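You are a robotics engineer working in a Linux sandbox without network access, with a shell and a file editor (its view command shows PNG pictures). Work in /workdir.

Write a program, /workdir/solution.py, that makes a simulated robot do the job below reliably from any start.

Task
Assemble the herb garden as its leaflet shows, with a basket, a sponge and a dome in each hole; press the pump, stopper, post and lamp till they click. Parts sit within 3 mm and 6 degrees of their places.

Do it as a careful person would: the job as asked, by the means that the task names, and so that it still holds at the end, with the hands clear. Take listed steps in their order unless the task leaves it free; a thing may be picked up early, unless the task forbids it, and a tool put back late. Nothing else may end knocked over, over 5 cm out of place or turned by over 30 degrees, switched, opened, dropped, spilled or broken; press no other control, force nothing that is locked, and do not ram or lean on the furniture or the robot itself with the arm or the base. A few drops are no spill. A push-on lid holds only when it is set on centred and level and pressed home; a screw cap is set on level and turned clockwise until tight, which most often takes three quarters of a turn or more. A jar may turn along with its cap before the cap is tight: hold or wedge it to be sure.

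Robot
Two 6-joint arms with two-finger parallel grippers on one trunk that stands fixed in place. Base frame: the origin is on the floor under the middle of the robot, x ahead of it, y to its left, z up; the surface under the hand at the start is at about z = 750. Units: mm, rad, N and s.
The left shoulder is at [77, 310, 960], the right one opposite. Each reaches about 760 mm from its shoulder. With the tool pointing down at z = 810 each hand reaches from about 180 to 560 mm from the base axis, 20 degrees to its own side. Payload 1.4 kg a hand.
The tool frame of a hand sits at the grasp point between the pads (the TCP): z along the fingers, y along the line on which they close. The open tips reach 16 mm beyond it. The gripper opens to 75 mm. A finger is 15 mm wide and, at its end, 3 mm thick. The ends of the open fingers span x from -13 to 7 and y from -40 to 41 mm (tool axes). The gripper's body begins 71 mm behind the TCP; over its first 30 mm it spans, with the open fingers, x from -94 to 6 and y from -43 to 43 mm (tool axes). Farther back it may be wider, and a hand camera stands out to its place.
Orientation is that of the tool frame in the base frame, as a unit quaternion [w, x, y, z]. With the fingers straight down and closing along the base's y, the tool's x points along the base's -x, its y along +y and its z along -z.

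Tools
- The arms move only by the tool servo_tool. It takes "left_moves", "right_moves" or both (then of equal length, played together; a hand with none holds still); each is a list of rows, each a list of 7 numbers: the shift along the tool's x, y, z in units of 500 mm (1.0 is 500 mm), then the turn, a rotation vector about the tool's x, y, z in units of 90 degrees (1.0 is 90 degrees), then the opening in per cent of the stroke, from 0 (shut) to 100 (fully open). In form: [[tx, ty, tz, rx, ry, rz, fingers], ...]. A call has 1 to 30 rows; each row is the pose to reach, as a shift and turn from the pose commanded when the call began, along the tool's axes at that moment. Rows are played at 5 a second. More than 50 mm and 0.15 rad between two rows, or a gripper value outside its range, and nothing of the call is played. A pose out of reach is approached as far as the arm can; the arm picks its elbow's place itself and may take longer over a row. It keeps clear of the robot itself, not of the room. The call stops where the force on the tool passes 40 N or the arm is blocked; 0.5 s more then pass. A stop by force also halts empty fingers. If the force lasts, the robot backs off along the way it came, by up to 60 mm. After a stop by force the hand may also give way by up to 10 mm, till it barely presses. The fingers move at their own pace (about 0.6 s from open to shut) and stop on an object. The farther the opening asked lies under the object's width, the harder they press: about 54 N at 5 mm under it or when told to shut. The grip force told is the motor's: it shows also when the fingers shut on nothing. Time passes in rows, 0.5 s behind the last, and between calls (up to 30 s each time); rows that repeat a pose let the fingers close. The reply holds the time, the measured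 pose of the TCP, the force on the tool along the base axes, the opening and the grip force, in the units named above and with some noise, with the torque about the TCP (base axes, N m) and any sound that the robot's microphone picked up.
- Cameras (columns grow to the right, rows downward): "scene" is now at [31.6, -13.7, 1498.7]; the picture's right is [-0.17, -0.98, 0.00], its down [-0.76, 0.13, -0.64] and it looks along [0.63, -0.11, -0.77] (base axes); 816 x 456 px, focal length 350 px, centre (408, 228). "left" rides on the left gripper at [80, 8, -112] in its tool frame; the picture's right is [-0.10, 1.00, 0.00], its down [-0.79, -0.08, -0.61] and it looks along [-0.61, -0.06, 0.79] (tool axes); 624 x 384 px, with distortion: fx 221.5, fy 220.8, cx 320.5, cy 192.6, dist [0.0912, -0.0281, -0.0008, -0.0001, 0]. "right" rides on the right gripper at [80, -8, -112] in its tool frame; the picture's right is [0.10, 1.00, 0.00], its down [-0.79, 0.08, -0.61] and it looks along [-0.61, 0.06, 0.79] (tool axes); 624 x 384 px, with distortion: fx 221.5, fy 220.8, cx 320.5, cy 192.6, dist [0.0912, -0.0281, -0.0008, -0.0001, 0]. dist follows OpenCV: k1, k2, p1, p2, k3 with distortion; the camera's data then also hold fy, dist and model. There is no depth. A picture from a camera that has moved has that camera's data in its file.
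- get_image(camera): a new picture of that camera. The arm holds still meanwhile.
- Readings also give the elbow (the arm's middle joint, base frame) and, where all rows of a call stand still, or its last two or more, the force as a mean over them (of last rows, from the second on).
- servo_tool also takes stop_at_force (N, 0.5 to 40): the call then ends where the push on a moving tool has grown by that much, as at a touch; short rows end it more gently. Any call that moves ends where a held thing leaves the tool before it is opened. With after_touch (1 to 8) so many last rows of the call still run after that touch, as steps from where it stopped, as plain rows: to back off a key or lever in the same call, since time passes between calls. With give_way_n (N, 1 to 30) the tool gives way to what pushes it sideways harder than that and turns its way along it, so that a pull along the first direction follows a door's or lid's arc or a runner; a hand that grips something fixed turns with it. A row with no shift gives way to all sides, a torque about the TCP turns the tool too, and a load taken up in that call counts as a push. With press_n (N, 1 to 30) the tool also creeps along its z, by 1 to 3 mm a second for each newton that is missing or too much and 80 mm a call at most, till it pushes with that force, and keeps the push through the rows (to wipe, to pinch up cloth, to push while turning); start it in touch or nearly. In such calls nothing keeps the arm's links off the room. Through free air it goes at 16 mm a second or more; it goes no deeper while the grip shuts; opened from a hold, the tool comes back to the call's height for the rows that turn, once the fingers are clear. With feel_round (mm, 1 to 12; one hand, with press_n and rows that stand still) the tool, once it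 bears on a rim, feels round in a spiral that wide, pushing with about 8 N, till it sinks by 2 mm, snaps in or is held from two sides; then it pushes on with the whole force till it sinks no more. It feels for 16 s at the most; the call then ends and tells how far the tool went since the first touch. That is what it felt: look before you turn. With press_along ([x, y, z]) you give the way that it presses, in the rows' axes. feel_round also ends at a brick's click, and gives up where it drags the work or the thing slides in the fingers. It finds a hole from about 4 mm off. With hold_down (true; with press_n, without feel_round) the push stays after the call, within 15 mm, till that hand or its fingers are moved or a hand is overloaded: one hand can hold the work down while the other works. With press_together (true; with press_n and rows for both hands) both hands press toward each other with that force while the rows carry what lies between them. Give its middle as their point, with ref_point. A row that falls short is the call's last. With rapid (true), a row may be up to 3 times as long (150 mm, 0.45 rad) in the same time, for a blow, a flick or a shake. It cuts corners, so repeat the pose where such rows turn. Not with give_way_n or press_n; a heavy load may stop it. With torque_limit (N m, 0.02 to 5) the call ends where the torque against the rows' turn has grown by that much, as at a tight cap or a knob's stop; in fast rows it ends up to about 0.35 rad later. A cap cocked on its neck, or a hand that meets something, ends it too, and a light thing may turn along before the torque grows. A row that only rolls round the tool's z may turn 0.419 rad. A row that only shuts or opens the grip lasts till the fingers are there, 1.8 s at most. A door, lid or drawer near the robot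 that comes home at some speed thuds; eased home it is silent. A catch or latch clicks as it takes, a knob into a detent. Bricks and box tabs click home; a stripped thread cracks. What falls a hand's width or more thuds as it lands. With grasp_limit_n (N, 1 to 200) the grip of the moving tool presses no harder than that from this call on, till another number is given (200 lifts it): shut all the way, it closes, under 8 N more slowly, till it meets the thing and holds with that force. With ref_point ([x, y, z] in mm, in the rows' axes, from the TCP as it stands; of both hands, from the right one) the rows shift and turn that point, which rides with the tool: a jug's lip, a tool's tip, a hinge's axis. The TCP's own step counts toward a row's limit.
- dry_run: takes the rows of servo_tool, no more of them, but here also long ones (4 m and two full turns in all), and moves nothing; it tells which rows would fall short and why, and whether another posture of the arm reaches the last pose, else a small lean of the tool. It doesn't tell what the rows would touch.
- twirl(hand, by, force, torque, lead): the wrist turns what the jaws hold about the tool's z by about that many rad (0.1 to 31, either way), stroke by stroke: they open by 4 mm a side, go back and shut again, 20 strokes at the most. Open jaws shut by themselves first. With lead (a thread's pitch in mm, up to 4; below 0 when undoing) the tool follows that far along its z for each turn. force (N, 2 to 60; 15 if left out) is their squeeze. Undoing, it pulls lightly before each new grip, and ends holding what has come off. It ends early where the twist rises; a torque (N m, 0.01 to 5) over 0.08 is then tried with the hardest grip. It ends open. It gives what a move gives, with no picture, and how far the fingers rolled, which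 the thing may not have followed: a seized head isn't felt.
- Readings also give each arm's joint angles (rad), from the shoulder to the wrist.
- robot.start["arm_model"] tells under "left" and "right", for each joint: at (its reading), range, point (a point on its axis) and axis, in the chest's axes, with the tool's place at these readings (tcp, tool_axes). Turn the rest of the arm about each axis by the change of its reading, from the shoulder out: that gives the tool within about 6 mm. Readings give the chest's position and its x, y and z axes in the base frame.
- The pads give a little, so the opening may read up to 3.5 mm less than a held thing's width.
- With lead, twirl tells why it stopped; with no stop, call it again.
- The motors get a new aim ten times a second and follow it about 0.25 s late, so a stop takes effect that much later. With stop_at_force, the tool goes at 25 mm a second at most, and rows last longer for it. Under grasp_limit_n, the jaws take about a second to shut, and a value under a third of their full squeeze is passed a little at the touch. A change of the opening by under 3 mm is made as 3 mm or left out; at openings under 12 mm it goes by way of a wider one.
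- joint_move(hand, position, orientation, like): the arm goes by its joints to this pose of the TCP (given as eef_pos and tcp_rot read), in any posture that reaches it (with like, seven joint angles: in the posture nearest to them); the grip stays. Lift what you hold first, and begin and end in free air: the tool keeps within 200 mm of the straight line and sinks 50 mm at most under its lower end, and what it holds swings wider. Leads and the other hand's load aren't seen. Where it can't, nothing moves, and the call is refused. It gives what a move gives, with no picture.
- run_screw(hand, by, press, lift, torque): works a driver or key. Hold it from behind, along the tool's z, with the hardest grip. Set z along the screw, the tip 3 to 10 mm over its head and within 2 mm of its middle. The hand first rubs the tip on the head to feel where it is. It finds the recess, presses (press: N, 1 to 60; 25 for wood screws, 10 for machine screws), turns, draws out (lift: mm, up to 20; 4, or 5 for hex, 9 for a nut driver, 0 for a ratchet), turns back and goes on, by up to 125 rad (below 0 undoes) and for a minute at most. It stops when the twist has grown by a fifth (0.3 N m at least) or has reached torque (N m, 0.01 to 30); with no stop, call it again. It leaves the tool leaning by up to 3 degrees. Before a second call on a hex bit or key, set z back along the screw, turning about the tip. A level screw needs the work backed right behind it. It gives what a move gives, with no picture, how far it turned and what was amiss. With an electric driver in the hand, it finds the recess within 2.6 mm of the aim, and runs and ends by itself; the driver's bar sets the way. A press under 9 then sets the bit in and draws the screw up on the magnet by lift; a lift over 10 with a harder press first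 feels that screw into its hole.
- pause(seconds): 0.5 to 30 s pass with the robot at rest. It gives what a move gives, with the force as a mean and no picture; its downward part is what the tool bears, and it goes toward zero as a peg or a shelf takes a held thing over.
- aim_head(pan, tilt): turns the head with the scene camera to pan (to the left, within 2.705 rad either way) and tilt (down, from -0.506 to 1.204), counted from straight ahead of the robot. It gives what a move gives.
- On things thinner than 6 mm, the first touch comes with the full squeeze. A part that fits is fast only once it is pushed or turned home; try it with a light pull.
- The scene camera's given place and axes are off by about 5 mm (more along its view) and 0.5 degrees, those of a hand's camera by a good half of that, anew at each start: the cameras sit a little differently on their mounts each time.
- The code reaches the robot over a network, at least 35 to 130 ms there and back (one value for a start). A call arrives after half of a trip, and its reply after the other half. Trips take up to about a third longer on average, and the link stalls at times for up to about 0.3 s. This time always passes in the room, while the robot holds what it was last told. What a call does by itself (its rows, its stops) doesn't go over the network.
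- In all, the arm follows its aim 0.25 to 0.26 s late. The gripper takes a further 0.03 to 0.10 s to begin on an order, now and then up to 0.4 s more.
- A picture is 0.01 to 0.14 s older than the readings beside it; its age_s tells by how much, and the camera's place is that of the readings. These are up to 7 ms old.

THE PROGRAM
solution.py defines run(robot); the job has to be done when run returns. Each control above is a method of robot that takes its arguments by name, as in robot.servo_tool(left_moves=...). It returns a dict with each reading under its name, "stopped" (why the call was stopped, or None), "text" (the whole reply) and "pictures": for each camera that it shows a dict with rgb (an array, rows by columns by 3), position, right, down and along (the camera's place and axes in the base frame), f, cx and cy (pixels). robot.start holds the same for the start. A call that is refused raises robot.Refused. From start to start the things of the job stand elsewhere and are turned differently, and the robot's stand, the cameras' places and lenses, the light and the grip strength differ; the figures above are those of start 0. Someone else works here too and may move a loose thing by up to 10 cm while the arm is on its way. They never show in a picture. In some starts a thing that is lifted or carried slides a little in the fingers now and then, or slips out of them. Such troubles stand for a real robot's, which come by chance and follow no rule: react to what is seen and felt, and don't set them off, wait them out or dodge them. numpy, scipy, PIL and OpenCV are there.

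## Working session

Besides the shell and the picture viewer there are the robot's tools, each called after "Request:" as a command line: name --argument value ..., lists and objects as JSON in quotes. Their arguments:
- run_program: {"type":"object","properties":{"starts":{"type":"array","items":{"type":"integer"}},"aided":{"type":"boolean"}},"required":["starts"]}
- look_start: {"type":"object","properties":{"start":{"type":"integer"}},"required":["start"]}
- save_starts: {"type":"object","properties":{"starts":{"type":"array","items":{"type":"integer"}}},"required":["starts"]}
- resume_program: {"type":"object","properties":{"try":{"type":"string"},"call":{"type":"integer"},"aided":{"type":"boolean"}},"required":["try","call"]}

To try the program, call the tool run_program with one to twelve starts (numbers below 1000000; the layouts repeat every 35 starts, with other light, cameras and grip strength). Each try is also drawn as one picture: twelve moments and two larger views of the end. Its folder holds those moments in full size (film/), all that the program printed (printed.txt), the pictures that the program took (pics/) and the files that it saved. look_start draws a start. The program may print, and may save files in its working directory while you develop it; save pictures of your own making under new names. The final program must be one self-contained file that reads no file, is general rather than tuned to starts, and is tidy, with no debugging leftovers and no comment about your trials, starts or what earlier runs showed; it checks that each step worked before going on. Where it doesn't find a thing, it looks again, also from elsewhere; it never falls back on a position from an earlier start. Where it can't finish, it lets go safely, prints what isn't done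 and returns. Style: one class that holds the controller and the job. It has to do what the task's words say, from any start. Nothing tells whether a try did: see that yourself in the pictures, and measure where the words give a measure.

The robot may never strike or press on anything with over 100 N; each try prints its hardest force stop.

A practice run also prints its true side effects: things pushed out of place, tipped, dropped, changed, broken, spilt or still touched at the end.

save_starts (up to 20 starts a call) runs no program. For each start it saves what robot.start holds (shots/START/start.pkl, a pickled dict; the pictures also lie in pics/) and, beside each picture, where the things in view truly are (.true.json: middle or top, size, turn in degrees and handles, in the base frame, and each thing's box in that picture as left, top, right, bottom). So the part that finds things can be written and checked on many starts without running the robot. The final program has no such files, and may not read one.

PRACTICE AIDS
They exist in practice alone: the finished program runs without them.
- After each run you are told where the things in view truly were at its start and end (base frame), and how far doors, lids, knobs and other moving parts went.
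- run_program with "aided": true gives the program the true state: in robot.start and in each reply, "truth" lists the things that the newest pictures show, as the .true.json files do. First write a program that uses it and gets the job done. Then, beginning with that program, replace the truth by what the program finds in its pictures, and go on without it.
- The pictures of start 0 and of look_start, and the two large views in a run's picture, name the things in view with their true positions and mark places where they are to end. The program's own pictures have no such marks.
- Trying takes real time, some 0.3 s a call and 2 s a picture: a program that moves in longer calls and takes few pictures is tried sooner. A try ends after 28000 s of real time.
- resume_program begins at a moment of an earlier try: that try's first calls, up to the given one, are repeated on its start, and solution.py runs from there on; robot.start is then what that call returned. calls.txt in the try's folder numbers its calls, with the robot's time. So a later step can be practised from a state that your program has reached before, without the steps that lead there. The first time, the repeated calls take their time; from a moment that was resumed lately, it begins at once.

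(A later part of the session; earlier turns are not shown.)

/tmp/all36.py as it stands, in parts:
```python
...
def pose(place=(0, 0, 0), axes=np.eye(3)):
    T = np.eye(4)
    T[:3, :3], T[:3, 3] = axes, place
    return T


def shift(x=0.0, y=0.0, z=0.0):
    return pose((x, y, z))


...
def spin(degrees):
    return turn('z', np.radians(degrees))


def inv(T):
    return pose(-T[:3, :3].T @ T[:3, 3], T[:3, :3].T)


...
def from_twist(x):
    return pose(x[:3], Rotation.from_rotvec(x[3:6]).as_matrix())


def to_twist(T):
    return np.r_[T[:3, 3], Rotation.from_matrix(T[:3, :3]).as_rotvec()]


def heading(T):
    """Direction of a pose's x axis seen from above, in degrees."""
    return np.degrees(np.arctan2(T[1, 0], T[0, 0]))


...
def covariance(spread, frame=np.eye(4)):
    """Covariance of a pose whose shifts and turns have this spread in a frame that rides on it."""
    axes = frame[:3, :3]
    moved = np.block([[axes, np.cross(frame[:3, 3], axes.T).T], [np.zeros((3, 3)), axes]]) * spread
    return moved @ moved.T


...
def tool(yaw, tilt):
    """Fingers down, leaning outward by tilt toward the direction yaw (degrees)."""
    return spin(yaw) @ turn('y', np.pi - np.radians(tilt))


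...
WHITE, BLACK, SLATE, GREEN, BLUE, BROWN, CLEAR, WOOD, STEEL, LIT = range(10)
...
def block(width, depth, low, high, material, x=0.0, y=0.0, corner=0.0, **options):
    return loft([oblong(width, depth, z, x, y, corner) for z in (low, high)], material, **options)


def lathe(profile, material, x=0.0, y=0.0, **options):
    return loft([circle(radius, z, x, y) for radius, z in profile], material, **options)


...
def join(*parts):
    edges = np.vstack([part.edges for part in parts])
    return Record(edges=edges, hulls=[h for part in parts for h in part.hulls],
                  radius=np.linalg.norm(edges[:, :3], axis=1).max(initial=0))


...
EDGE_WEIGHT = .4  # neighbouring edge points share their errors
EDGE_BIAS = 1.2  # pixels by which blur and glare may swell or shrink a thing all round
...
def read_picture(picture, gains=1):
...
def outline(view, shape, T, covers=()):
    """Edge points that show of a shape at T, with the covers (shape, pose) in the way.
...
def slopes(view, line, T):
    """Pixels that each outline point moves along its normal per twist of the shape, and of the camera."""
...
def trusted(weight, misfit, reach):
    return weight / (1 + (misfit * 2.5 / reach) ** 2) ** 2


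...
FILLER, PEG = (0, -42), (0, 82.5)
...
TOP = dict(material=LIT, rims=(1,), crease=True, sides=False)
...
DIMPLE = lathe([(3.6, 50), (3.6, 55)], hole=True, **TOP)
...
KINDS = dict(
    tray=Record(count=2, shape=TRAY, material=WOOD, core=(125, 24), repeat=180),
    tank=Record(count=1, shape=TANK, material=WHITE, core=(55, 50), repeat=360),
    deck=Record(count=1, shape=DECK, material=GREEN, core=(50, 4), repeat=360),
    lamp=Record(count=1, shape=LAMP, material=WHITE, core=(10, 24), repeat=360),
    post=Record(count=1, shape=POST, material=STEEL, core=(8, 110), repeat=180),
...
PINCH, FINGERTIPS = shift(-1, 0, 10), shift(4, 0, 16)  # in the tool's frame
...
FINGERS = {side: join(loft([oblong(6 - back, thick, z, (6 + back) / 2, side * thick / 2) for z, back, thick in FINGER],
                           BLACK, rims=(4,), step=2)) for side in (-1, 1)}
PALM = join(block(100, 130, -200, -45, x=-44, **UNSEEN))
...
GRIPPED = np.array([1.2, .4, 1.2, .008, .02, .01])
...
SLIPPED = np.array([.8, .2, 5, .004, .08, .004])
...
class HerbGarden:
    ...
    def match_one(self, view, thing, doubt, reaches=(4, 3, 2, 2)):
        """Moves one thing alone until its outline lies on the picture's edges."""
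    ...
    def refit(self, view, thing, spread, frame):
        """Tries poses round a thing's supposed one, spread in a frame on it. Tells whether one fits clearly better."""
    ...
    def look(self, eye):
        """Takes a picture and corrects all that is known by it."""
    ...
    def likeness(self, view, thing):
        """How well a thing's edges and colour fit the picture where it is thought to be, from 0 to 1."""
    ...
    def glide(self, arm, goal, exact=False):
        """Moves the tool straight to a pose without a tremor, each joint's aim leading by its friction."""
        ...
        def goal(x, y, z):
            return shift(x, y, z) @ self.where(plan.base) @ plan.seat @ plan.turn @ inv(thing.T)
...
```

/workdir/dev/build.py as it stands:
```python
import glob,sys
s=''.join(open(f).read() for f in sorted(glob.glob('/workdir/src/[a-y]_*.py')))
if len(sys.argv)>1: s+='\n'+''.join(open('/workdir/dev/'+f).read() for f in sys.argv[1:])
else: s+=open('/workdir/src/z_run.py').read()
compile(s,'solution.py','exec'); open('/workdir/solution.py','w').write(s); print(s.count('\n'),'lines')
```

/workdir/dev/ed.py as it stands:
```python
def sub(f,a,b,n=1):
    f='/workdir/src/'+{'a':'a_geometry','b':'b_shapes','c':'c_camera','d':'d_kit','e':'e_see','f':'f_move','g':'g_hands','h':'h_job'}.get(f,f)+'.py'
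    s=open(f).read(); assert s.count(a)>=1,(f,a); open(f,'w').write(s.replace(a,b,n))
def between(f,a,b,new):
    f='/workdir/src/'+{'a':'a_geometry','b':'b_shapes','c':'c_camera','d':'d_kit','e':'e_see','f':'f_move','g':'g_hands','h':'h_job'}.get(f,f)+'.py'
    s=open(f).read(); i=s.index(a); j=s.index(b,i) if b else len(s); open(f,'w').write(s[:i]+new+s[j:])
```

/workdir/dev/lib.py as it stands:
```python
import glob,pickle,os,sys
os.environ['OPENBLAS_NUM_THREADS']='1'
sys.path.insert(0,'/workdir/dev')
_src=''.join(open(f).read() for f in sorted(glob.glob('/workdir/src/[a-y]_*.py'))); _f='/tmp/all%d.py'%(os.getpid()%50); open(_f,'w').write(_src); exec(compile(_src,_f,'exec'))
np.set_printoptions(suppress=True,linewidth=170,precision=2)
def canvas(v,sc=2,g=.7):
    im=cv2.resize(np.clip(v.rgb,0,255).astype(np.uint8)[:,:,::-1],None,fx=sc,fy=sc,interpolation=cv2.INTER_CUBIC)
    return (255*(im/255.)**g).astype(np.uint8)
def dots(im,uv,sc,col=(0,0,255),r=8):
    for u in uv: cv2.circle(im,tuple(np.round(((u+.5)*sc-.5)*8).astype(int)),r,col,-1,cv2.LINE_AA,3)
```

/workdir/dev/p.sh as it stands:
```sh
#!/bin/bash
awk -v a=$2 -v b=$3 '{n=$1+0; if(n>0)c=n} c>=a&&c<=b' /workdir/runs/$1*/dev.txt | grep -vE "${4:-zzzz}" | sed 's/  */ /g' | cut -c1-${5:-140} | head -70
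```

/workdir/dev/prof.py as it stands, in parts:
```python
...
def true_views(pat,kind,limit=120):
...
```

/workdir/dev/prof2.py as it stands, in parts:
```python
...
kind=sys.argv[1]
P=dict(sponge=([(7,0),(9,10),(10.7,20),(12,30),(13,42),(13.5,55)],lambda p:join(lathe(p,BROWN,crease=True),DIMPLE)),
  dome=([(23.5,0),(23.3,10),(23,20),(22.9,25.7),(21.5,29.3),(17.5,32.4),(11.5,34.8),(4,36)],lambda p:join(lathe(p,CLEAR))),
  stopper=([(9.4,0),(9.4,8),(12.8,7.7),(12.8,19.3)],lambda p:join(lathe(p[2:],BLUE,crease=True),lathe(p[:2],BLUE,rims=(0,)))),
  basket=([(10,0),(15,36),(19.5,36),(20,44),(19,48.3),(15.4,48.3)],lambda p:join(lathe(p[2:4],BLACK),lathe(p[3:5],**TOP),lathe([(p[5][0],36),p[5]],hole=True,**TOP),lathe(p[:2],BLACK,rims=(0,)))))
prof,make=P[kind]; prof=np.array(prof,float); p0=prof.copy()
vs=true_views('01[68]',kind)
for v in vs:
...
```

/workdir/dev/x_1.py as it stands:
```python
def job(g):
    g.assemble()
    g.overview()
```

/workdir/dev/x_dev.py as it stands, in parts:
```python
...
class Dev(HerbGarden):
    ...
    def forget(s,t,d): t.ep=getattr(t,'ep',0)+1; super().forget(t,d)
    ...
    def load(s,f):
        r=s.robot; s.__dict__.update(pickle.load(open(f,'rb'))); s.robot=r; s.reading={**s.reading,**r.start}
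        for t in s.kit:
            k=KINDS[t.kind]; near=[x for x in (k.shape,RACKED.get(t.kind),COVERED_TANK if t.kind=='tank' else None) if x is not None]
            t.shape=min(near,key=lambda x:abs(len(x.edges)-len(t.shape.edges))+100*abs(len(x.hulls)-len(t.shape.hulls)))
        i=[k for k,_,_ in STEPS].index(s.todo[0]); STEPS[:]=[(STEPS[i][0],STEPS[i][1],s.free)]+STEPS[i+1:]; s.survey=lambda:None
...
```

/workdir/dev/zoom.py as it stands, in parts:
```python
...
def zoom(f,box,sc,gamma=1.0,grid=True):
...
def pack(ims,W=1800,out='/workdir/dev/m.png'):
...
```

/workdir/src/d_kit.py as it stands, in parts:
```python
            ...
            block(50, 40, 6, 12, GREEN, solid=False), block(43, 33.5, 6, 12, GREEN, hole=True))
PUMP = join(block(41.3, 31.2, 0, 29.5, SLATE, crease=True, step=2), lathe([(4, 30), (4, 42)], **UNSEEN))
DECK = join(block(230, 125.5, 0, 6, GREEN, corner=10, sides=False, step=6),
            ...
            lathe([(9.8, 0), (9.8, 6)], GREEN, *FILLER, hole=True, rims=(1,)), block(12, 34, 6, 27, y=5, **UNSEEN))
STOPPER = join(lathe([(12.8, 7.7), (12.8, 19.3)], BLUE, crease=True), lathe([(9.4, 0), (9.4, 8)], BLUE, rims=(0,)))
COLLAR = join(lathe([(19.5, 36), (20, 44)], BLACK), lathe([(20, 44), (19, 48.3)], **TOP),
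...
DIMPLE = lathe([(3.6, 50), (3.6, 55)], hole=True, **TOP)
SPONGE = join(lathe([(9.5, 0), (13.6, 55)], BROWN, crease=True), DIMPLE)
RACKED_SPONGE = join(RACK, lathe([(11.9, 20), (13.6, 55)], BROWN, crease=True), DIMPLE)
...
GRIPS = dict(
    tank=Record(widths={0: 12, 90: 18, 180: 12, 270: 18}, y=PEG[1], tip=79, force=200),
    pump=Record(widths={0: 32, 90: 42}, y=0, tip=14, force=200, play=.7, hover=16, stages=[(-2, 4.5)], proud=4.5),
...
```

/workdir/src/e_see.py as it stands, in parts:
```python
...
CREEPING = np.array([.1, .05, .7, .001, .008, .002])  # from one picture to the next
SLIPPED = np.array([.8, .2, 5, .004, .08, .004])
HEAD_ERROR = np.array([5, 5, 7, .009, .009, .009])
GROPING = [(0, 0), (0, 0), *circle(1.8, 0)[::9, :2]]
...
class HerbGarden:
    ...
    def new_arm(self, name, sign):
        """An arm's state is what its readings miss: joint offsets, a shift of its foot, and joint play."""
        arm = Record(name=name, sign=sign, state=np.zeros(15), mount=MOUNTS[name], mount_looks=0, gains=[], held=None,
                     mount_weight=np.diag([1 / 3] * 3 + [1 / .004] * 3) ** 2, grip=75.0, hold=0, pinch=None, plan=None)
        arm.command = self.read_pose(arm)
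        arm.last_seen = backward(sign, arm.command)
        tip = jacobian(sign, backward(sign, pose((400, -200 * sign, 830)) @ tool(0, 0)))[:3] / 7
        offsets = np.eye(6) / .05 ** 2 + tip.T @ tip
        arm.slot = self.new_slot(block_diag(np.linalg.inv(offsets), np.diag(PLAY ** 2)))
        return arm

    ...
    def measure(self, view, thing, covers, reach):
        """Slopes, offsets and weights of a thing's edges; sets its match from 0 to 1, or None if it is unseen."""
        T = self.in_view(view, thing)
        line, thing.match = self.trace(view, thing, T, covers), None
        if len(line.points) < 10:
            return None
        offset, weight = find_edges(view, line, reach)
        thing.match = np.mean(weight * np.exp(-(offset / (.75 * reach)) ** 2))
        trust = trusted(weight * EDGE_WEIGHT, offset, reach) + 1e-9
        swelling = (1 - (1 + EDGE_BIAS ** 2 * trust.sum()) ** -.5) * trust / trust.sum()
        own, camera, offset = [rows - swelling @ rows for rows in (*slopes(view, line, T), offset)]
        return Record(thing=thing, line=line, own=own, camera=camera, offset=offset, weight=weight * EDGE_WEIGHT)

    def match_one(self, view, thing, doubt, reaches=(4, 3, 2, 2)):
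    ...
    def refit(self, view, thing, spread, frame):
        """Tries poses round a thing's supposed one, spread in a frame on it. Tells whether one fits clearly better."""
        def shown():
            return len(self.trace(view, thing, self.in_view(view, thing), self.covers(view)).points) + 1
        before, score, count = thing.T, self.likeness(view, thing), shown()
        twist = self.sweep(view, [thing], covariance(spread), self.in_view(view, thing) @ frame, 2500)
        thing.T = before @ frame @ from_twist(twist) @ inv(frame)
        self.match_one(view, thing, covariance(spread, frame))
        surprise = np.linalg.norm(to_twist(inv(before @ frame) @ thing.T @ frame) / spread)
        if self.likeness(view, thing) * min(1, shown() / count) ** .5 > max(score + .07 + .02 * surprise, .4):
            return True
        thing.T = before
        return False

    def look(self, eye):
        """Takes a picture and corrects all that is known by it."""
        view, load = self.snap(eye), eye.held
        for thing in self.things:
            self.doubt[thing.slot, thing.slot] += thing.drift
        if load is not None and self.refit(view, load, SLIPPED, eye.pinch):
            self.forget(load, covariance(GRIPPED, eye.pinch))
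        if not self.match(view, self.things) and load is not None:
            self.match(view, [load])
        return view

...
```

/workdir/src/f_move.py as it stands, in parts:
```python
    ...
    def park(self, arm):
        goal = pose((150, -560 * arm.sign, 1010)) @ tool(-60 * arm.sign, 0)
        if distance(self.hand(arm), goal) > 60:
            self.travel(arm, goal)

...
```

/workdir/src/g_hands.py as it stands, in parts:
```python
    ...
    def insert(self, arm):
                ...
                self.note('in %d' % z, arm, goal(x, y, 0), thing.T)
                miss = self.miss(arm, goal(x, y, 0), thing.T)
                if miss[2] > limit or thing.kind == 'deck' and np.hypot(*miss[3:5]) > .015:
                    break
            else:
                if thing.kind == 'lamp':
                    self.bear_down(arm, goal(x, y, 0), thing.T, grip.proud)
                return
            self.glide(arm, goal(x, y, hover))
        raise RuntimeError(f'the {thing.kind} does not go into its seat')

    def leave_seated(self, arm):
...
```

View /workdir/dev/m.png

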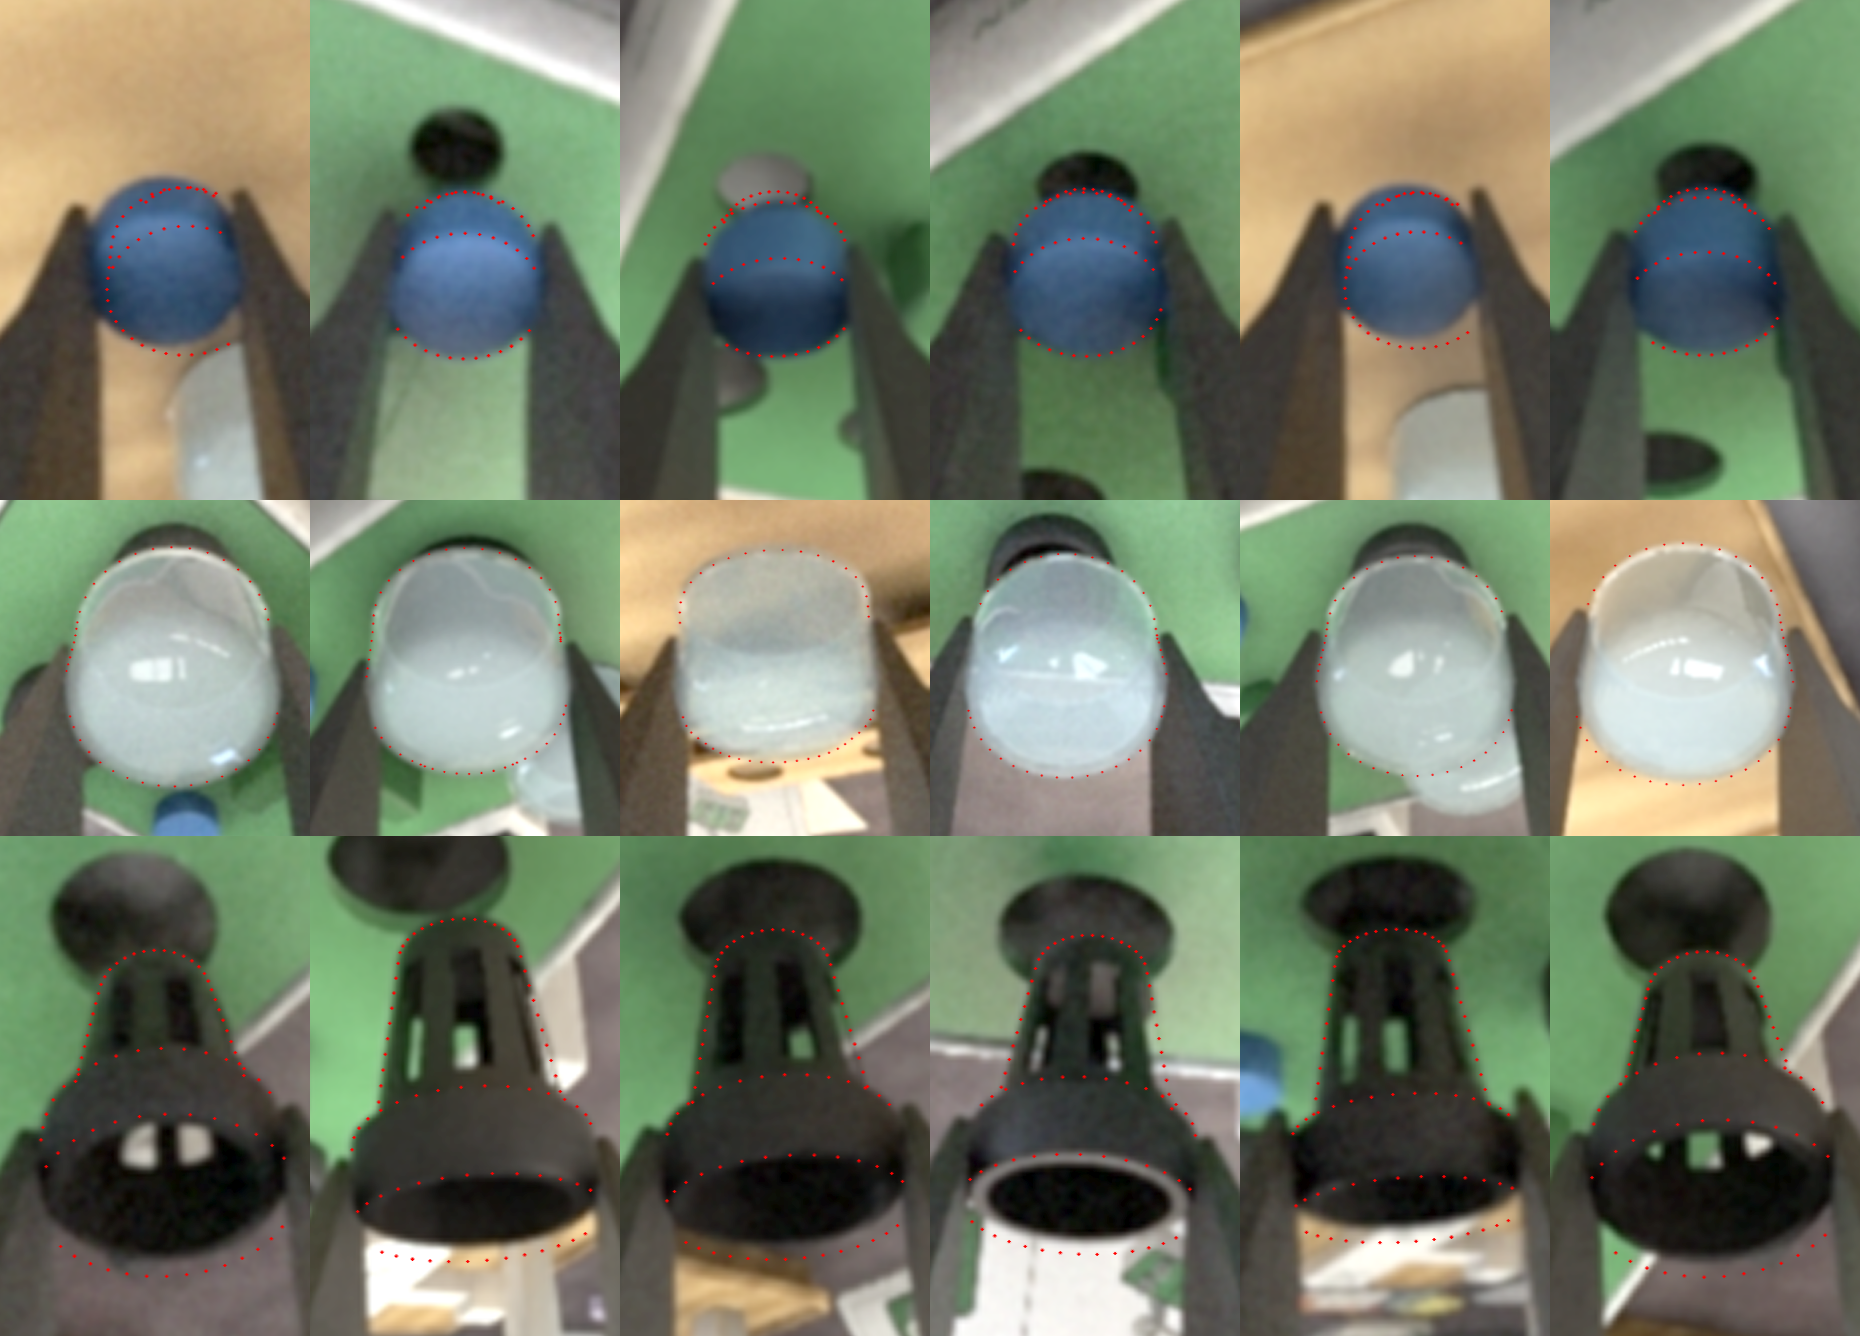

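```bash
cd /workdir/dev; cat > cache.py <<'E'
from prof import *
out={}
for k in ('sponge','dome','stopper','basket','pump','deck'):
    vs=true_views('01[68]',k,50)
    for v in vs: v.pic['rgb']=cv2.imencode('.png',v.pic['rgb'])[1]
    out[k]=[v.__dict__ for v in vs]; print(k,len(vs))
pickle.dump(out,open('held.pkl','wb'))
E
python3 cache.py; python3 - <<'E'
s=open('prof2.py').read()
s=s.replace("vs=true_views('01[68]',kind)","vs=[Record(**v) for v in pickle.load(open('held.pkl','rb'))[kind]]\nfor v in vs: v.pic['rgb']=cv2.imdecode(v.pic['rgb'],1)")
s=s.replace("join(lathe(p[2:4],BLACK),lathe(p[3:5],**TOP),","join(lathe(p[2:5],BLACK,crease=True),")
s=s.replace("sponge=([(7,0),(9,10),(10.7,20),(12,30),(13,42),(13.5,55)]","sponge=([(6.7,0),(8.4,10),(10,20),(11.4,30),(12.3,42),(12.5,55)]")
open('prof2.py','w').write(s)
E
for k in sponge basket; do OPENBLAS_NUM_THREADS=1 python3 prof2.py $k & done; wait
```

```text
sponge 84
dome 87
stopper 44
basket 97
pump 43
deck 50
sponge 84 match 0.40 [(6.8, -0.1), (8.5, 10.0), (9.9, 20.0), (11.5, 30.0), (12.2, 42.0), (12.1, 54.4)]
sponge 84 match 0.62 [(6.8, 0.3), (8.5, 10.0), (9.9, 20.0), (11.5, 30.0), (12.2, 42.0), (11.8, 54.6)]
mean [-0.05 -0.03 -0.03  0.01 -0.03  0.  ] sd [0.49 0.6  0.32 0.17 0.17 0.  ]
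basket 97 match 0.35 [(10.3, 0.0), (15.6, 36.0), (19.7, 35.4), (19.4, 43.3), (18.3, 47.8), (16.3, 48.3)]
basket 97 match 0.52 [(10.5, 0.4), (16.4, 36.0), (19.8, 35.9), (17.2, 44.4), (18.4, 47.7), (16.8, 48.3)]
mean [ 0.07 -0.05  0.19  0.03  0.1  -0.  ] sd [0.34 0.6  0.29 0.18 0.16 0.  ]
```

```bash
cd /workdir/dev; python3 - <<'E'
from ed import *
between('d','STOPPER = ','RACK = ','''STOPPER = join(lathe([(12.4, 7.4), (12.5, 19.8)], BLUE, crease=True), lathe([(9, 1), (9.5, 8)], BLUE, rims=(0,)))
COLLAR = join(lathe([(19.8, 36), (19.9, 43), (18.5, 47.8)], BLACK, crease=True), lathe([(16, 36), (16, 48)], hole=True, **TOP))
BASKET = join(COLLAR, lathe([(10.4, .3), (16, 36)], BLACK, rims=(0,)))
''')
sub('d','SPONGE = join(lathe([(9.5, 0), (13.6, 55)], BROWN, crease=True), DIMPLE)','SPONGE = join(lathe([(6.8, .2), (11.5, 30), (12.3, 42), (12.4, 54.7)], BROWN, crease=True), DIMPLE)')
between('d','DOME = ','POST = ','''DOME = join(lathe([(24, .3), (23.7, 25.4), (22.1, 31), (17.8, 34.6), (12, 36)], CLEAR))
''')
E
cat > th.py <<'E'
from lib import *
import sys
from multiprocessing import Pool
DATA=pickle.load(open('held.pkl','rb'))
class G(HerbGarden):
    def __init__(s): pass
    def in_view(s,v,t): return inv(v.mount)@t.T
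    def covers(s,v): return [(None,FINGERS[k],inv(v.mount)@shift(y=k*v.opening/2)) for k in FINGERS]+[(None,PALM,inv(v.mount))]
exec(os.environ.get('PATCH',''))
def one(a):
    kind,i=a; d=DATA[kind][i]; p=dict(d['pic']); p['rgb']=cv2.imdecode(p['rgb'],1); v=read_picture(p,d['gains']); v.mount=d['mount']; v.opening=d['opening']
    g=G(); K=KINDS[kind]; true=v.mount@d['T']; rng=np.random.default_rng(i); out=[]
    pin=inv(true)@PINCH; pin=pose(pin[:3,3])@spin(heading(pin@spin(90))-90)
    if abs(pin[:2,3]).max()>8: return None
    true=true@pin@shift(y=(inv(true@pin)@PINCH)[1,3]*0)@inv(pin)
    for mode in range(3):
        e=rng.normal(size=6)*[.8,.2,1,.004,.012,.004]
        if mode==1: e[2]+=rng.uniform(3,9)
        if mode==2: e[4]+=rng.choice([-1,1])*.2
        t=Record(kind=kind,shape=K.shape,material=K.material,core=K.core,T=true@pin@from_twist(e)@inv(pin),match=None)
        r=g.refit(v,t,KNOCKED if mode==2 else SLIPPED,pin)
        g.match_one(v,t,covariance(GRIPPED,pin),(7,5,4,3,3,2,2))
        f=pin.copy(); f[:3,3]=0; x=to_twist(inv(true@f)@t.T@f); out.append([r,x[0],x[1],x[2],np.degrees(x[4]),g.likeness(v,t)])
    return out
if __name__=='__main__':
  for kind in sys.argv[1:] or DATA:
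    R=np.array([r for r in Pool(4).map(one,[(kind,i) for i in range(len(DATA[kind]))]) if r],float); s='%-7s like %.2f '%(kind,np.median(R[:,0,5]))
    for m,name in enumerate(('still','slid','knock')):
        r=R[:,m]; s+='| %s refit %2d%% x %4.1f±%.1f z %4.1f±%.1f p ±%.1f bad %2d%% '%(name,100*r[:,0].mean(),r[:,1].mean(),r[:,1].std(),r[:,3].mean(),r[:,3].std(),r[:,4].std(),100*np.mean((abs(r[:,1])>2.2)|(abs(r[:,3])>4)))
    print(s,flush=True)
E
python3 - <<'E'
from ed import *
sub('e',"HEAD_ERROR =","KNOCKED = np.array([.8, .2, 5, .004, .12, .004])\nHEAD_ERROR =")
E
time python3 th.py
```

```text
sponge  like 0.62 | still refit 42% x -0.1±1.0 z -0.2±1.2 p ±1.0 bad  5% | slid refit 94% x  0.1±1.4 z -0.1±1.7 p ±1.4 bad 10% | knock refit 94% x  0.5±2.6 z -0.3±1.1 p ±3.1 bad 13% 
dome    like 0.82 | still refit 56% x -0.1±1.4 z  0.4±1.3 p ±3.7 bad  9% | slid refit 98% x -0.4±1.2 z  0.6±1.2 p ±2.4 bad  9% | knock refit 81% x -0.2±2.2 z  0.6±1.3 p ±6.8 bad 32% 
stopper like 0.71 | still refit 59% x  0.5±1.3 z -0.4±1.4 p ±1.9 bad 15% | slid refit 90% x  0.1±1.4 z -0.0±2.0 p ±1.8 bad 25% | knock refit 88% x  0.2±1.8 z -0.2±1.7 p ±4.4 bad 25% 
basket  like 0.47 | still refit 21% x -0.2±0.9 z  0.4±0.6 p ±0.7 bad  1% | slid refit 75% x  0.4±1.5 z  1.0±2.4 p ±1.3 bad 26% | knock refit 58% x  0.9±5.9 z  0.3±1.0 p ±7.8 bad 48% 
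pump    like 0.56 | still refit 39% x  0.7±1.4 z -1.2±4.5 p ±1.9 bad 25% | slid refit 74% x  0.6±1.7 z -2.0±6.6 p ±2.4 bad 46% | knock refit 67% x  1.3±4.1 z -1.4±6.7 p ±10.1 bad 69% 
deck    like 0.81 | still refit 85% x  0.3±1.5 z -0.3±0.6 p ±0.3 bad 10% | slid refit 100% x  0.3±1.5 z -0.3±0.6 p ±0.3 bad 10% | knock refit 100% x  0.3±1.5 z -0.3±0.6 p ±0.3 bad 10% 
real	0m47.102s
user	1m24.109s
sys	0m7.546s
```

```bash
cd /workdir/dev; python3 - <<'E'
from ed import *
sub('e',"SLIPPED = np.array([.8, .2, 5, .004, .08, .004])","SLIPPED = np.array([.7, .2, 5, .004, .01, .004])")
E
python3 th.py | cut -c1-135; python3 - <<'E'
from ed import *
sub('e','''        thing.match = np.mean(weight * np.exp(-(offset / (.75 * reach)) ** 2))
        trust = trusted(weight * EDGE_WEIGHT, offset, reach) + 1e-9
        swelling = (1 - (1 + EDGE_BIAS ** 2 * trust.sum()) ** -.5) * trust / trust.sum()
        own, camera, offset = [rows - swelling @ rows for rows in (*slopes(view, line, T), offset)]
''','''        trust = trusted(weight * EDGE_WEIGHT, offset, reach) + 1e-9
        swelling = (1 - (1 + EDGE_BIAS ** 2 * trust.sum()) ** -.5) * trust / trust.sum()
        own, camera, offset = [rows - swelling @ rows for rows in (*slopes(view, line, T), offset)]
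        thing.match = np.mean(weight * np.exp(-(offset / (.75 * reach)) ** 2))
''')
E
python3 th.py | cut -c1-135
cat > th2.py <<'E'
from th import *
import zoom
kind=sys.argv[1]; ims=[]
for d in DATA[kind][::int(sys.argv[2])][:10]:
    p=dict(d['pic']); p['rgb']=cv2.imdecode(p['rgb'],1); v=read_picture(p,d['gains']); v.mount=d['mount']; v.opening=d['opening']
    l=outline(v,KINDS[kind].shape,d['T'],[c[1:] for c in G().covers(v)]); im=canvas(v,4); dots(im,l.pixels,4); c=(l.pixels.mean(0)*4).astype(int); ims.append(im[max(0,c[1]-190):c[1]+190,c[0]-185:c[0]+185])
zoom.pack(ims,1900)
E
python3 th2.py pump 4
```

```text
sponge  like 0.61 | still refit 34% x -0.0±0.9 z -0.2±1.0 p ±0.5 bad  2% | slid refit 94% x  0.2±0.9 z  0.0±1.9 p ±0.6 bad  8% | knock 
dome    like 0.82 | still refit 58% x -0.1±0.9 z  0.3±1.2 p ±0.7 bad  2% | slid refit 97% x -0.2±0.8 z  0.5±1.2 p ±0.6 bad  2% | knock 
stopper like 0.71 | still refit 56% x  0.1±0.9 z -0.2±1.4 p ±0.6 bad  2% | slid refit 90% x -0.2±1.0 z  0.1±1.9 p ±0.6 bad  9% | knock 
basket  like 0.47 | still refit 20% x -0.2±0.9 z  0.4±0.6 p ±0.6 bad  1% | slid refit 75% x  0.3±1.2 z  1.1±2.3 p ±0.7 bad 20% | knock 
pump    like 0.54 | still refit 41% x  0.5±1.1 z -1.4±4.5 p ±0.8 bad 23% | slid refit 83% x  0.5±1.3 z -2.9±6.1 p ±0.8 bad 39% | knock 
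deck    like 0.81 | still refit 85% x  0.3±1.5 z -0.3±0.6 p ±0.3 bad 10% | slid refit 100% x  0.3±1.5 z -0.3±0.6 p ±0.3 bad 10% | knock
sponge  like 0.61 | still refit 33% x -0.0±0.9 z -0.2±1.0 p ±0.5 bad  2% | slid refit 95% x  0.2±0.9 z -0.0±1.8 p ±0.6 bad  7% | knock 
dome    like 0.83 | still refit 58% x -0.1±0.9 z  0.3±1.2 p ±0.7 bad  2% | slid refit 97% x -0.3±0.8 z  0.5±1.3 p ±0.6 bad  3% | knock 
stopper like 0.72 | still refit 56% x  0.1±0.9 z -0.2±1.4 p ±0.6 bad  2% | slid refit 90% x -0.2±1.0 z  0.1±1.9 p ±0.6 bad  9% | knock 
basket  like 0.47 | still refit 20% x -0.2±0.9 z  0.4±0.6 p ±0.6 bad  1% | slid refit 75% x  0.3±1.2 z  1.1±2.3 p ±0.7 bad 20% | knock 
pump    like 0.55 | still refit 41% x  0.5±1.1 z -1.4±4.5 p ±0.8 bad 23% | slid refit 83% x  0.5±1.3 z -2.9±6.1 p ±0.8 bad 39% | knock 
deck    like 0.82 | still refit 83% x  0.3±1.5 z -0.3±0.6 p ±0.3 bad 10% | slid refit 100% x  0.3±1.5 z -0.3±0.6 p ±0.3 bad 10% | knock
```

View /workdir/dev/m.png

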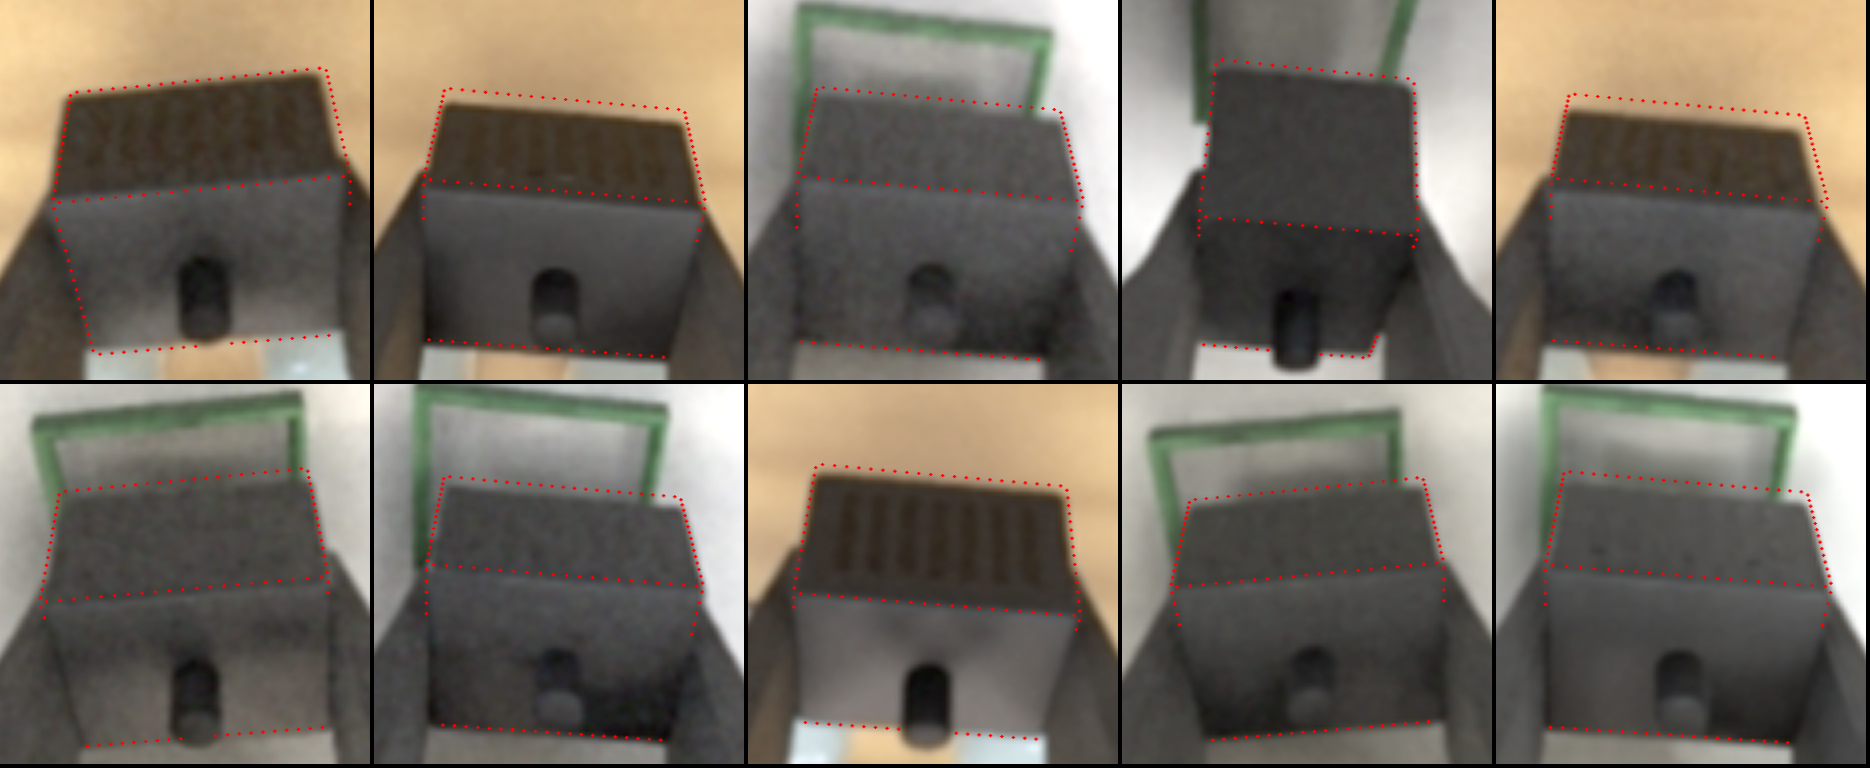

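```bash
cd /workdir/dev; python3 - <<'E'
from ed import *
sub('d',"block(41.3, 31.2, 0, 29.5, SLATE, crease=True, step=2)","block(40.4, 30.4, 1.5, 29.5, SLATE, crease=True, step=2)")
sub('e',".07 + .02 * surprise, .4):",".07 + .02 * surprise, .3):")
E
python3 th.py pump basket sponge stopper| cut -c1-135; cat > th3.py <<'E'
from th import *
import zoom
kind=sys.argv[1]; mode=int(sys.argv[2])
R=Pool(4).map(one,[(kind,i) for i in range(len(DATA[kind]))]); ims=[]
for d,r in zip(DATA[kind],R):
    if r and (abs(r[mode][1])>2.2 or abs(r[mode][3])>4):
        r=r[mode]; p=dict(d['pic']); p['rgb']=cv2.imdecode(p['rgb'],1); v=read_picture(p,d['gains']); v.mount=d['mount']; v.opening=d['opening']
        l=outline(v,KINDS[kind].shape,d['T']@shift(z=r[3]),[c[1:] for c in G().covers(v)]); im=canvas(v,4); dots(im,l.pixels,4); c=(l.pixels.mean(0)*4).astype(int); im=im[max(0,c[1]-230):c[1]+230,c[0]-185:c[0]+185].copy(); cv2.putText(im,'%s r%d x%.0f z%.0f l%.2f'%(d['name'],r[0],r[1],r[3],r[5]),(5,20),0,.6,(0,255,0),2); ims.append(im)
zoom.pack(ims[:5],1900)
E
python3 th3.py pump 1
```

```text
pump    like 0.54 | still refit 30% x  0.1±0.9 z -0.1±2.2 p ±0.6 bad  2% | slid refit 83% x -0.4±1.2 z -2.9±6.6 p ±0.5 bad 39% | knock 
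basket  like 0.47 | still refit 21% x -0.1±0.9 z  0.4±0.6 p ±0.6 bad  1% | slid refit 88% x  0.5±1.2 z  0.3±1.4 p ±0.7 bad 13% | knock 
sponge  like 0.61 | still refit 33% x -0.0±0.9 z -0.2±1.0 p ±0.5 bad  2% | slid refit 95% x  0.2±0.9 z -0.0±1.8 p ±0.6 bad  7% | knock 
stopper like 0.72 | still refit 56% x  0.1±0.9 z -0.2±1.4 p ±0.6 bad  2% | slid refit 90% x -0.2±1.0 z  0.1±1.9 p ±0.6 bad  9% | knock 
```

View /workdir/dev/m.png

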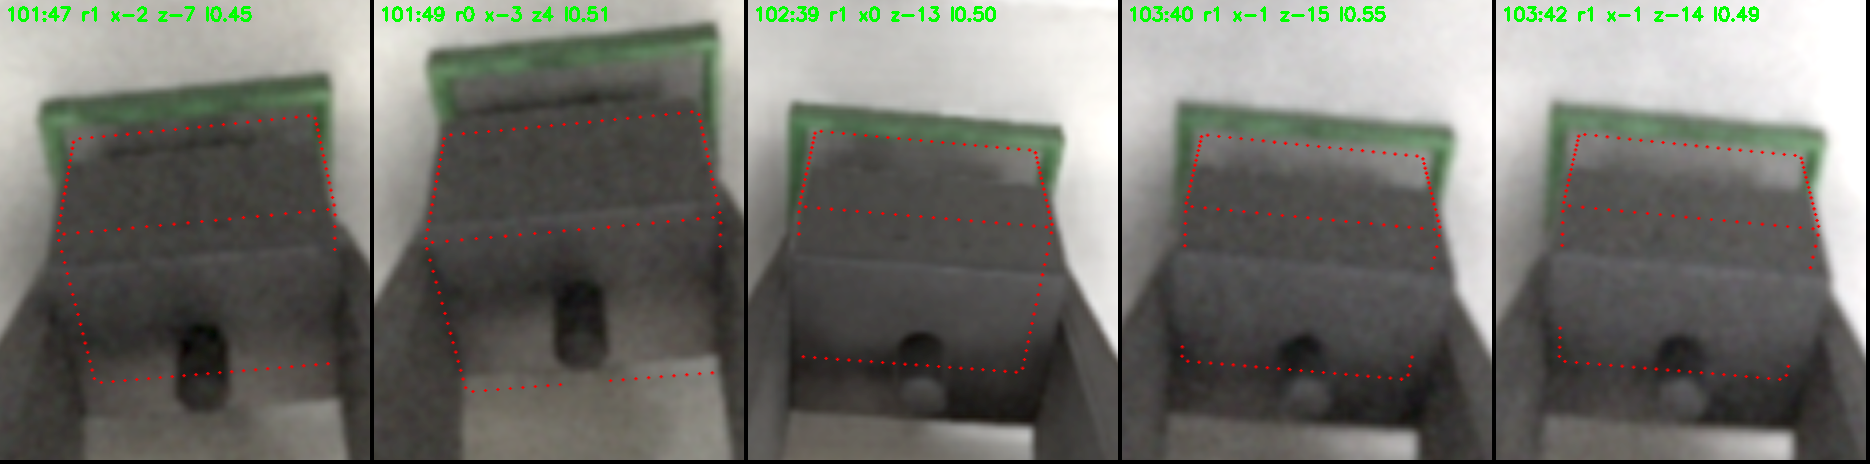

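```bash
cd /workdir/dev; python3 - <<'E'
import pickle,glob,re
for d in sorted(glob.glob('/workdir/runs/01[68]*')):
    st,log=pickle.load(open(d+'/log.pkl','rb')); L=open(d+'/dev.txt').read().split('\n'); out=[]
    for l in L:
        if 'PLAN' in l: break
        if ' down ' in l:
            n=int(l.split()[0]); side=dict(l='left',r='right')[l.split()[2]]; v=re.findall(r'-?\d+\.\d+',l)
            out.append('%d z%s op %.0f>%.1f'%(n,v[2],log[n-1][2][side+'_opening'],log[n][2][side+'_opening']))
    print(d[-3:],' | '.join(out))
st,log=pickle.load(open('/workdir/runs/018_start115/log.pkl','rb')); t=log[46][2]['text']; i=t.index('reach'); print(t[max(0,i-200):i+200])
E
grep -h ' down ' ../runs/018*/dev.txt | awk '{gsub(/\[/," "); print $6}' | sort -n | awk '{a[NR]=$1} END{print NR,a[1],a[int(NR*.05)],a[int(NR*.25)],a[int(NR*.5)],a[int(NR*.75)],a[int(NR*.95)],a[NR]}'; ./p.sh 018_start115 43 50 look 170
```

```text
101 14 z0.3 op 38>17.7 | 27 z0.8 op 33>11.7
102 17 z-2.5 op 32>11.9
103 16 z0.1 op 38>17.9
104 16 z-5.4 op 38>35.6 | 24 z-1.7 op 37>17.7
105 16 z-1.8 op 32>12.0
106 18 z-0.6 op 38>17.9
107 15 z1.1 op 38>17.9
108 16 z-3.1 op 38>35.5 | 24 z0.5 op 38>18.0
109 15 z-1.1 op 38>17.8
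110 18 z-2.1 op 33>11.8
111 16 z0.6 op 38>17.9
112 17 z0.6 op 38>17.8
113 15 z0.0 op 38>17.7
114 18 z-3.5 op 38>35.5 | 26 z-2.2 op 38>35.5 | 34 z-0.6 op 38>17.8
115 16 z-1.8 op 32>11.7
116 18 z-2.0 op 38>17.7
0.0]
left_moment: [0.06, -0.04, -0.04]
left_opening: 46.0
left_finger_force: 0.0
left_joint angles: [-1.199, 0.255, 0.0, 1.452, 1.525, 1.56, -0.178]
left_elbow: [92.0, 380.9, 1214.9]
left hand out of reach, approached as far as the arm can: row 27 (row 27: joint 4 at its end (1 is at the shoulder); short by 11.0 mm and 0.052 rad)
right_eef_pos: [155.6, -563.3, 1004.1]
right_tcp_rot: [0.007, 0.468,
191 -7.1 -4.0 -1.9 -0.6 0.3 1.0 2.5
 46 seated pump 0.75 -> 0.75 [-0. -0. 0.] [0. 0. 0.]
 true seat-part ERR [-0.1 0. -1.5]
 46 PRESS pump right yaw 30 tilt 0
 47 REACH 1.419, 1.562, -0.22] right_elbow: [84.9, -364.0, 1219.1] left joints allow a turn about the tool's z of: [1.92, -2.269] chest position: [0.1, -0.0, 960.0] chest
```

```bash
cd /workdir/dev; python3 - <<'E'
from ed import *
sub('d',"y=PEG[1], tip=79,","y=PEG[1], tip=83,")
sub('f',"tool(-60 * arm.sign, 0)","tool(-60 * arm.sign, 8)")
sub('e',"self.refit(view, load, SLIPPED, eye.pinch)","self.refit(view, load, SLIPPED if knocked is False else KNOCKED, eye.pinch)")
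sub('e',"self.refit(view, load, SLIPPED if knocked is False else KNOCKED, eye.pinch)","self.refit(view, load, eye.slip, eye.pinch)")
sub('e','''            self.forget(load, covariance(GRIPPED, eye.pinch))
''','''            self.forget(load, covariance(GRIPPED, eye.pinch))
        eye.slip = SLIPPED
''')
sub('e',"hold=0, pinch=None, plan=None)","hold=0,\n                     pinch=None, slip=SLIPPED, plan=None)")
sub('g','''                return
            self.glide(arm, goal(x, y, hover))
''','''                return
            arm.slip = KNOCKED
            self.glide(arm, goal(x, y, hover))
            self.look(arm)
''')
E
sed -i "s/if 'reach' in s.reading\['text'\]: say('%3d REACH'%s.n(),s.reading\['text'\]\[-250:\].replace('\\\\n',' '))/if 'of reach' in s.reading['text']: say('%3d REACH'%s.n(),s.reading['text'].split('of reach')[1][30:150].replace('\\\\n',' '))/" x_dev.py; grep -n REACH x_dev.py | cut -c1-200
cat > fin3.py <<'E'
# end state against the places, from the logged truth
import pickle,glob,numpy as np,sys
for d in sorted(glob.glob('/workdir/runs/'+sys.argv[1]+'*')):
    st,log=pickle.load(open(d+'/log.pkl','rb')); tr=[c['truth'] for _,_,c in log if c.get('truth')]
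    L=open(d+'/dev.txt').read(); snaps=L.count("HEARD 'snap'"); last=[l for l in L.split('\n') if ' look s' in l][-1]
    s='%s snaps %d calls %d %s '%(d.split('_')[-1],snaps,len(log),[w for w in last.split() if w[:2]=='la'])
    if tr:
        t=tr[-1]; deck=[x for x in t if 'deck' in x['name']][0]; a=np.radians(deck['yaw']); R=np.array([[np.cos(a),np.sin(a)],[-np.sin(a),np.cos(a)]])
        for k,z in (('basket',811),('sponge',818),('dome',841)):
            e=[(np.linalg.norm(np.abs(R@(np.subtract(x['centre'],deck['centre'])[:2]))-(66,29)),x['centre'][2]-z,x['tilt']) for x in t if k in x['name']]
            s+='| %s xy %.1f z %d tilt %d '%(k,*np.abs(e).max(0))
    print(s)
E
python3 fin3.py 018; python3 build.py x_dev.py x_1.py
```

```text
43:            if 'of reach' in s.reading['text']: say('%3d REACH'%s.n(),s.reading['text'].split('of reach')[1][30:150].replace('\n',' '))
start105 snaps 2 calls 291 [] | basket xy 1.0 z 0 tilt 0 | sponge xy 168.7 z 30 tilt 110 | dome xy 331.0 z 49 tilt 0 
start106 snaps 2 calls 305 [] | basket xy 1.3 z 0 tilt 0 | sponge xy 168.7 z 29 tilt 110 | dome xy 320.4 z 49 tilt 0 
start107 snaps 4 calls 390 ['la98'] | basket xy 1.3 z 0 tilt 0 | sponge xy 1.5 z 0 tilt 0 | dome xy 1.3 z 0 tilt 0 
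start108 snaps 2 calls 294 [] | basket xy 1.3 z 0 tilt 0 | sponge xy 27.3 z 26 tilt 57 | dome xy 332.7 z 49 tilt 0 
start109 snaps 4 calls 439 ['la97'] | basket xy 1.0 z 0 tilt 0 | sponge xy 2.2 z 0 tilt 0 | dome xy 1.4 z 0 tilt 0 
start110 snaps 4 calls 425 ['la98'] | basket xy 1.0 z 0 tilt 0 | sponge xy 2.0 z 0 tilt 0 | dome xy 2.2 z 0 tilt 0 
start111 snaps 2 calls 352 [] | basket xy 1.0 z 0 tilt 0 | sponge xy 163.6 z 29 tilt 108 | dome xy 333.9 z 49 tilt 0 
start112 snaps 4 calls 459 ['la97'] | basket xy 0.5 z 0 tilt 0 | sponge xy 1.9 z 1 tilt 0 | dome xy 1.9 z 0 tilt 0 
start113 snaps 4 calls 387 ['la97'] | basket xy 1.3 z 0 tilt 0 | sponge xy 1.3 z 0 tilt 0 | dome xy 2.8 z 0 tilt 0 
start114 snaps 2 calls 465 [] | basket xy 1.7 z 0 tilt 0 | sponge xy 215.0 z 21 tilt 96 | dome xy 325.5 z 49 tilt 0 
start115 snaps 4 calls 407 ['la98'] | basket xy 0.5 z 0 tilt 0 | sponge xy 2.2 z 0 tilt 0 | dome xy 1.9 z 0 tilt 0 
start116 snaps 4 calls 489 ['la97'] | basket xy 1.9 z 0 tilt 0 | sponge xy 2.2 z 1 tilt 0 | dome xy 2.8 z 0 tilt 0 
1577 lines
```

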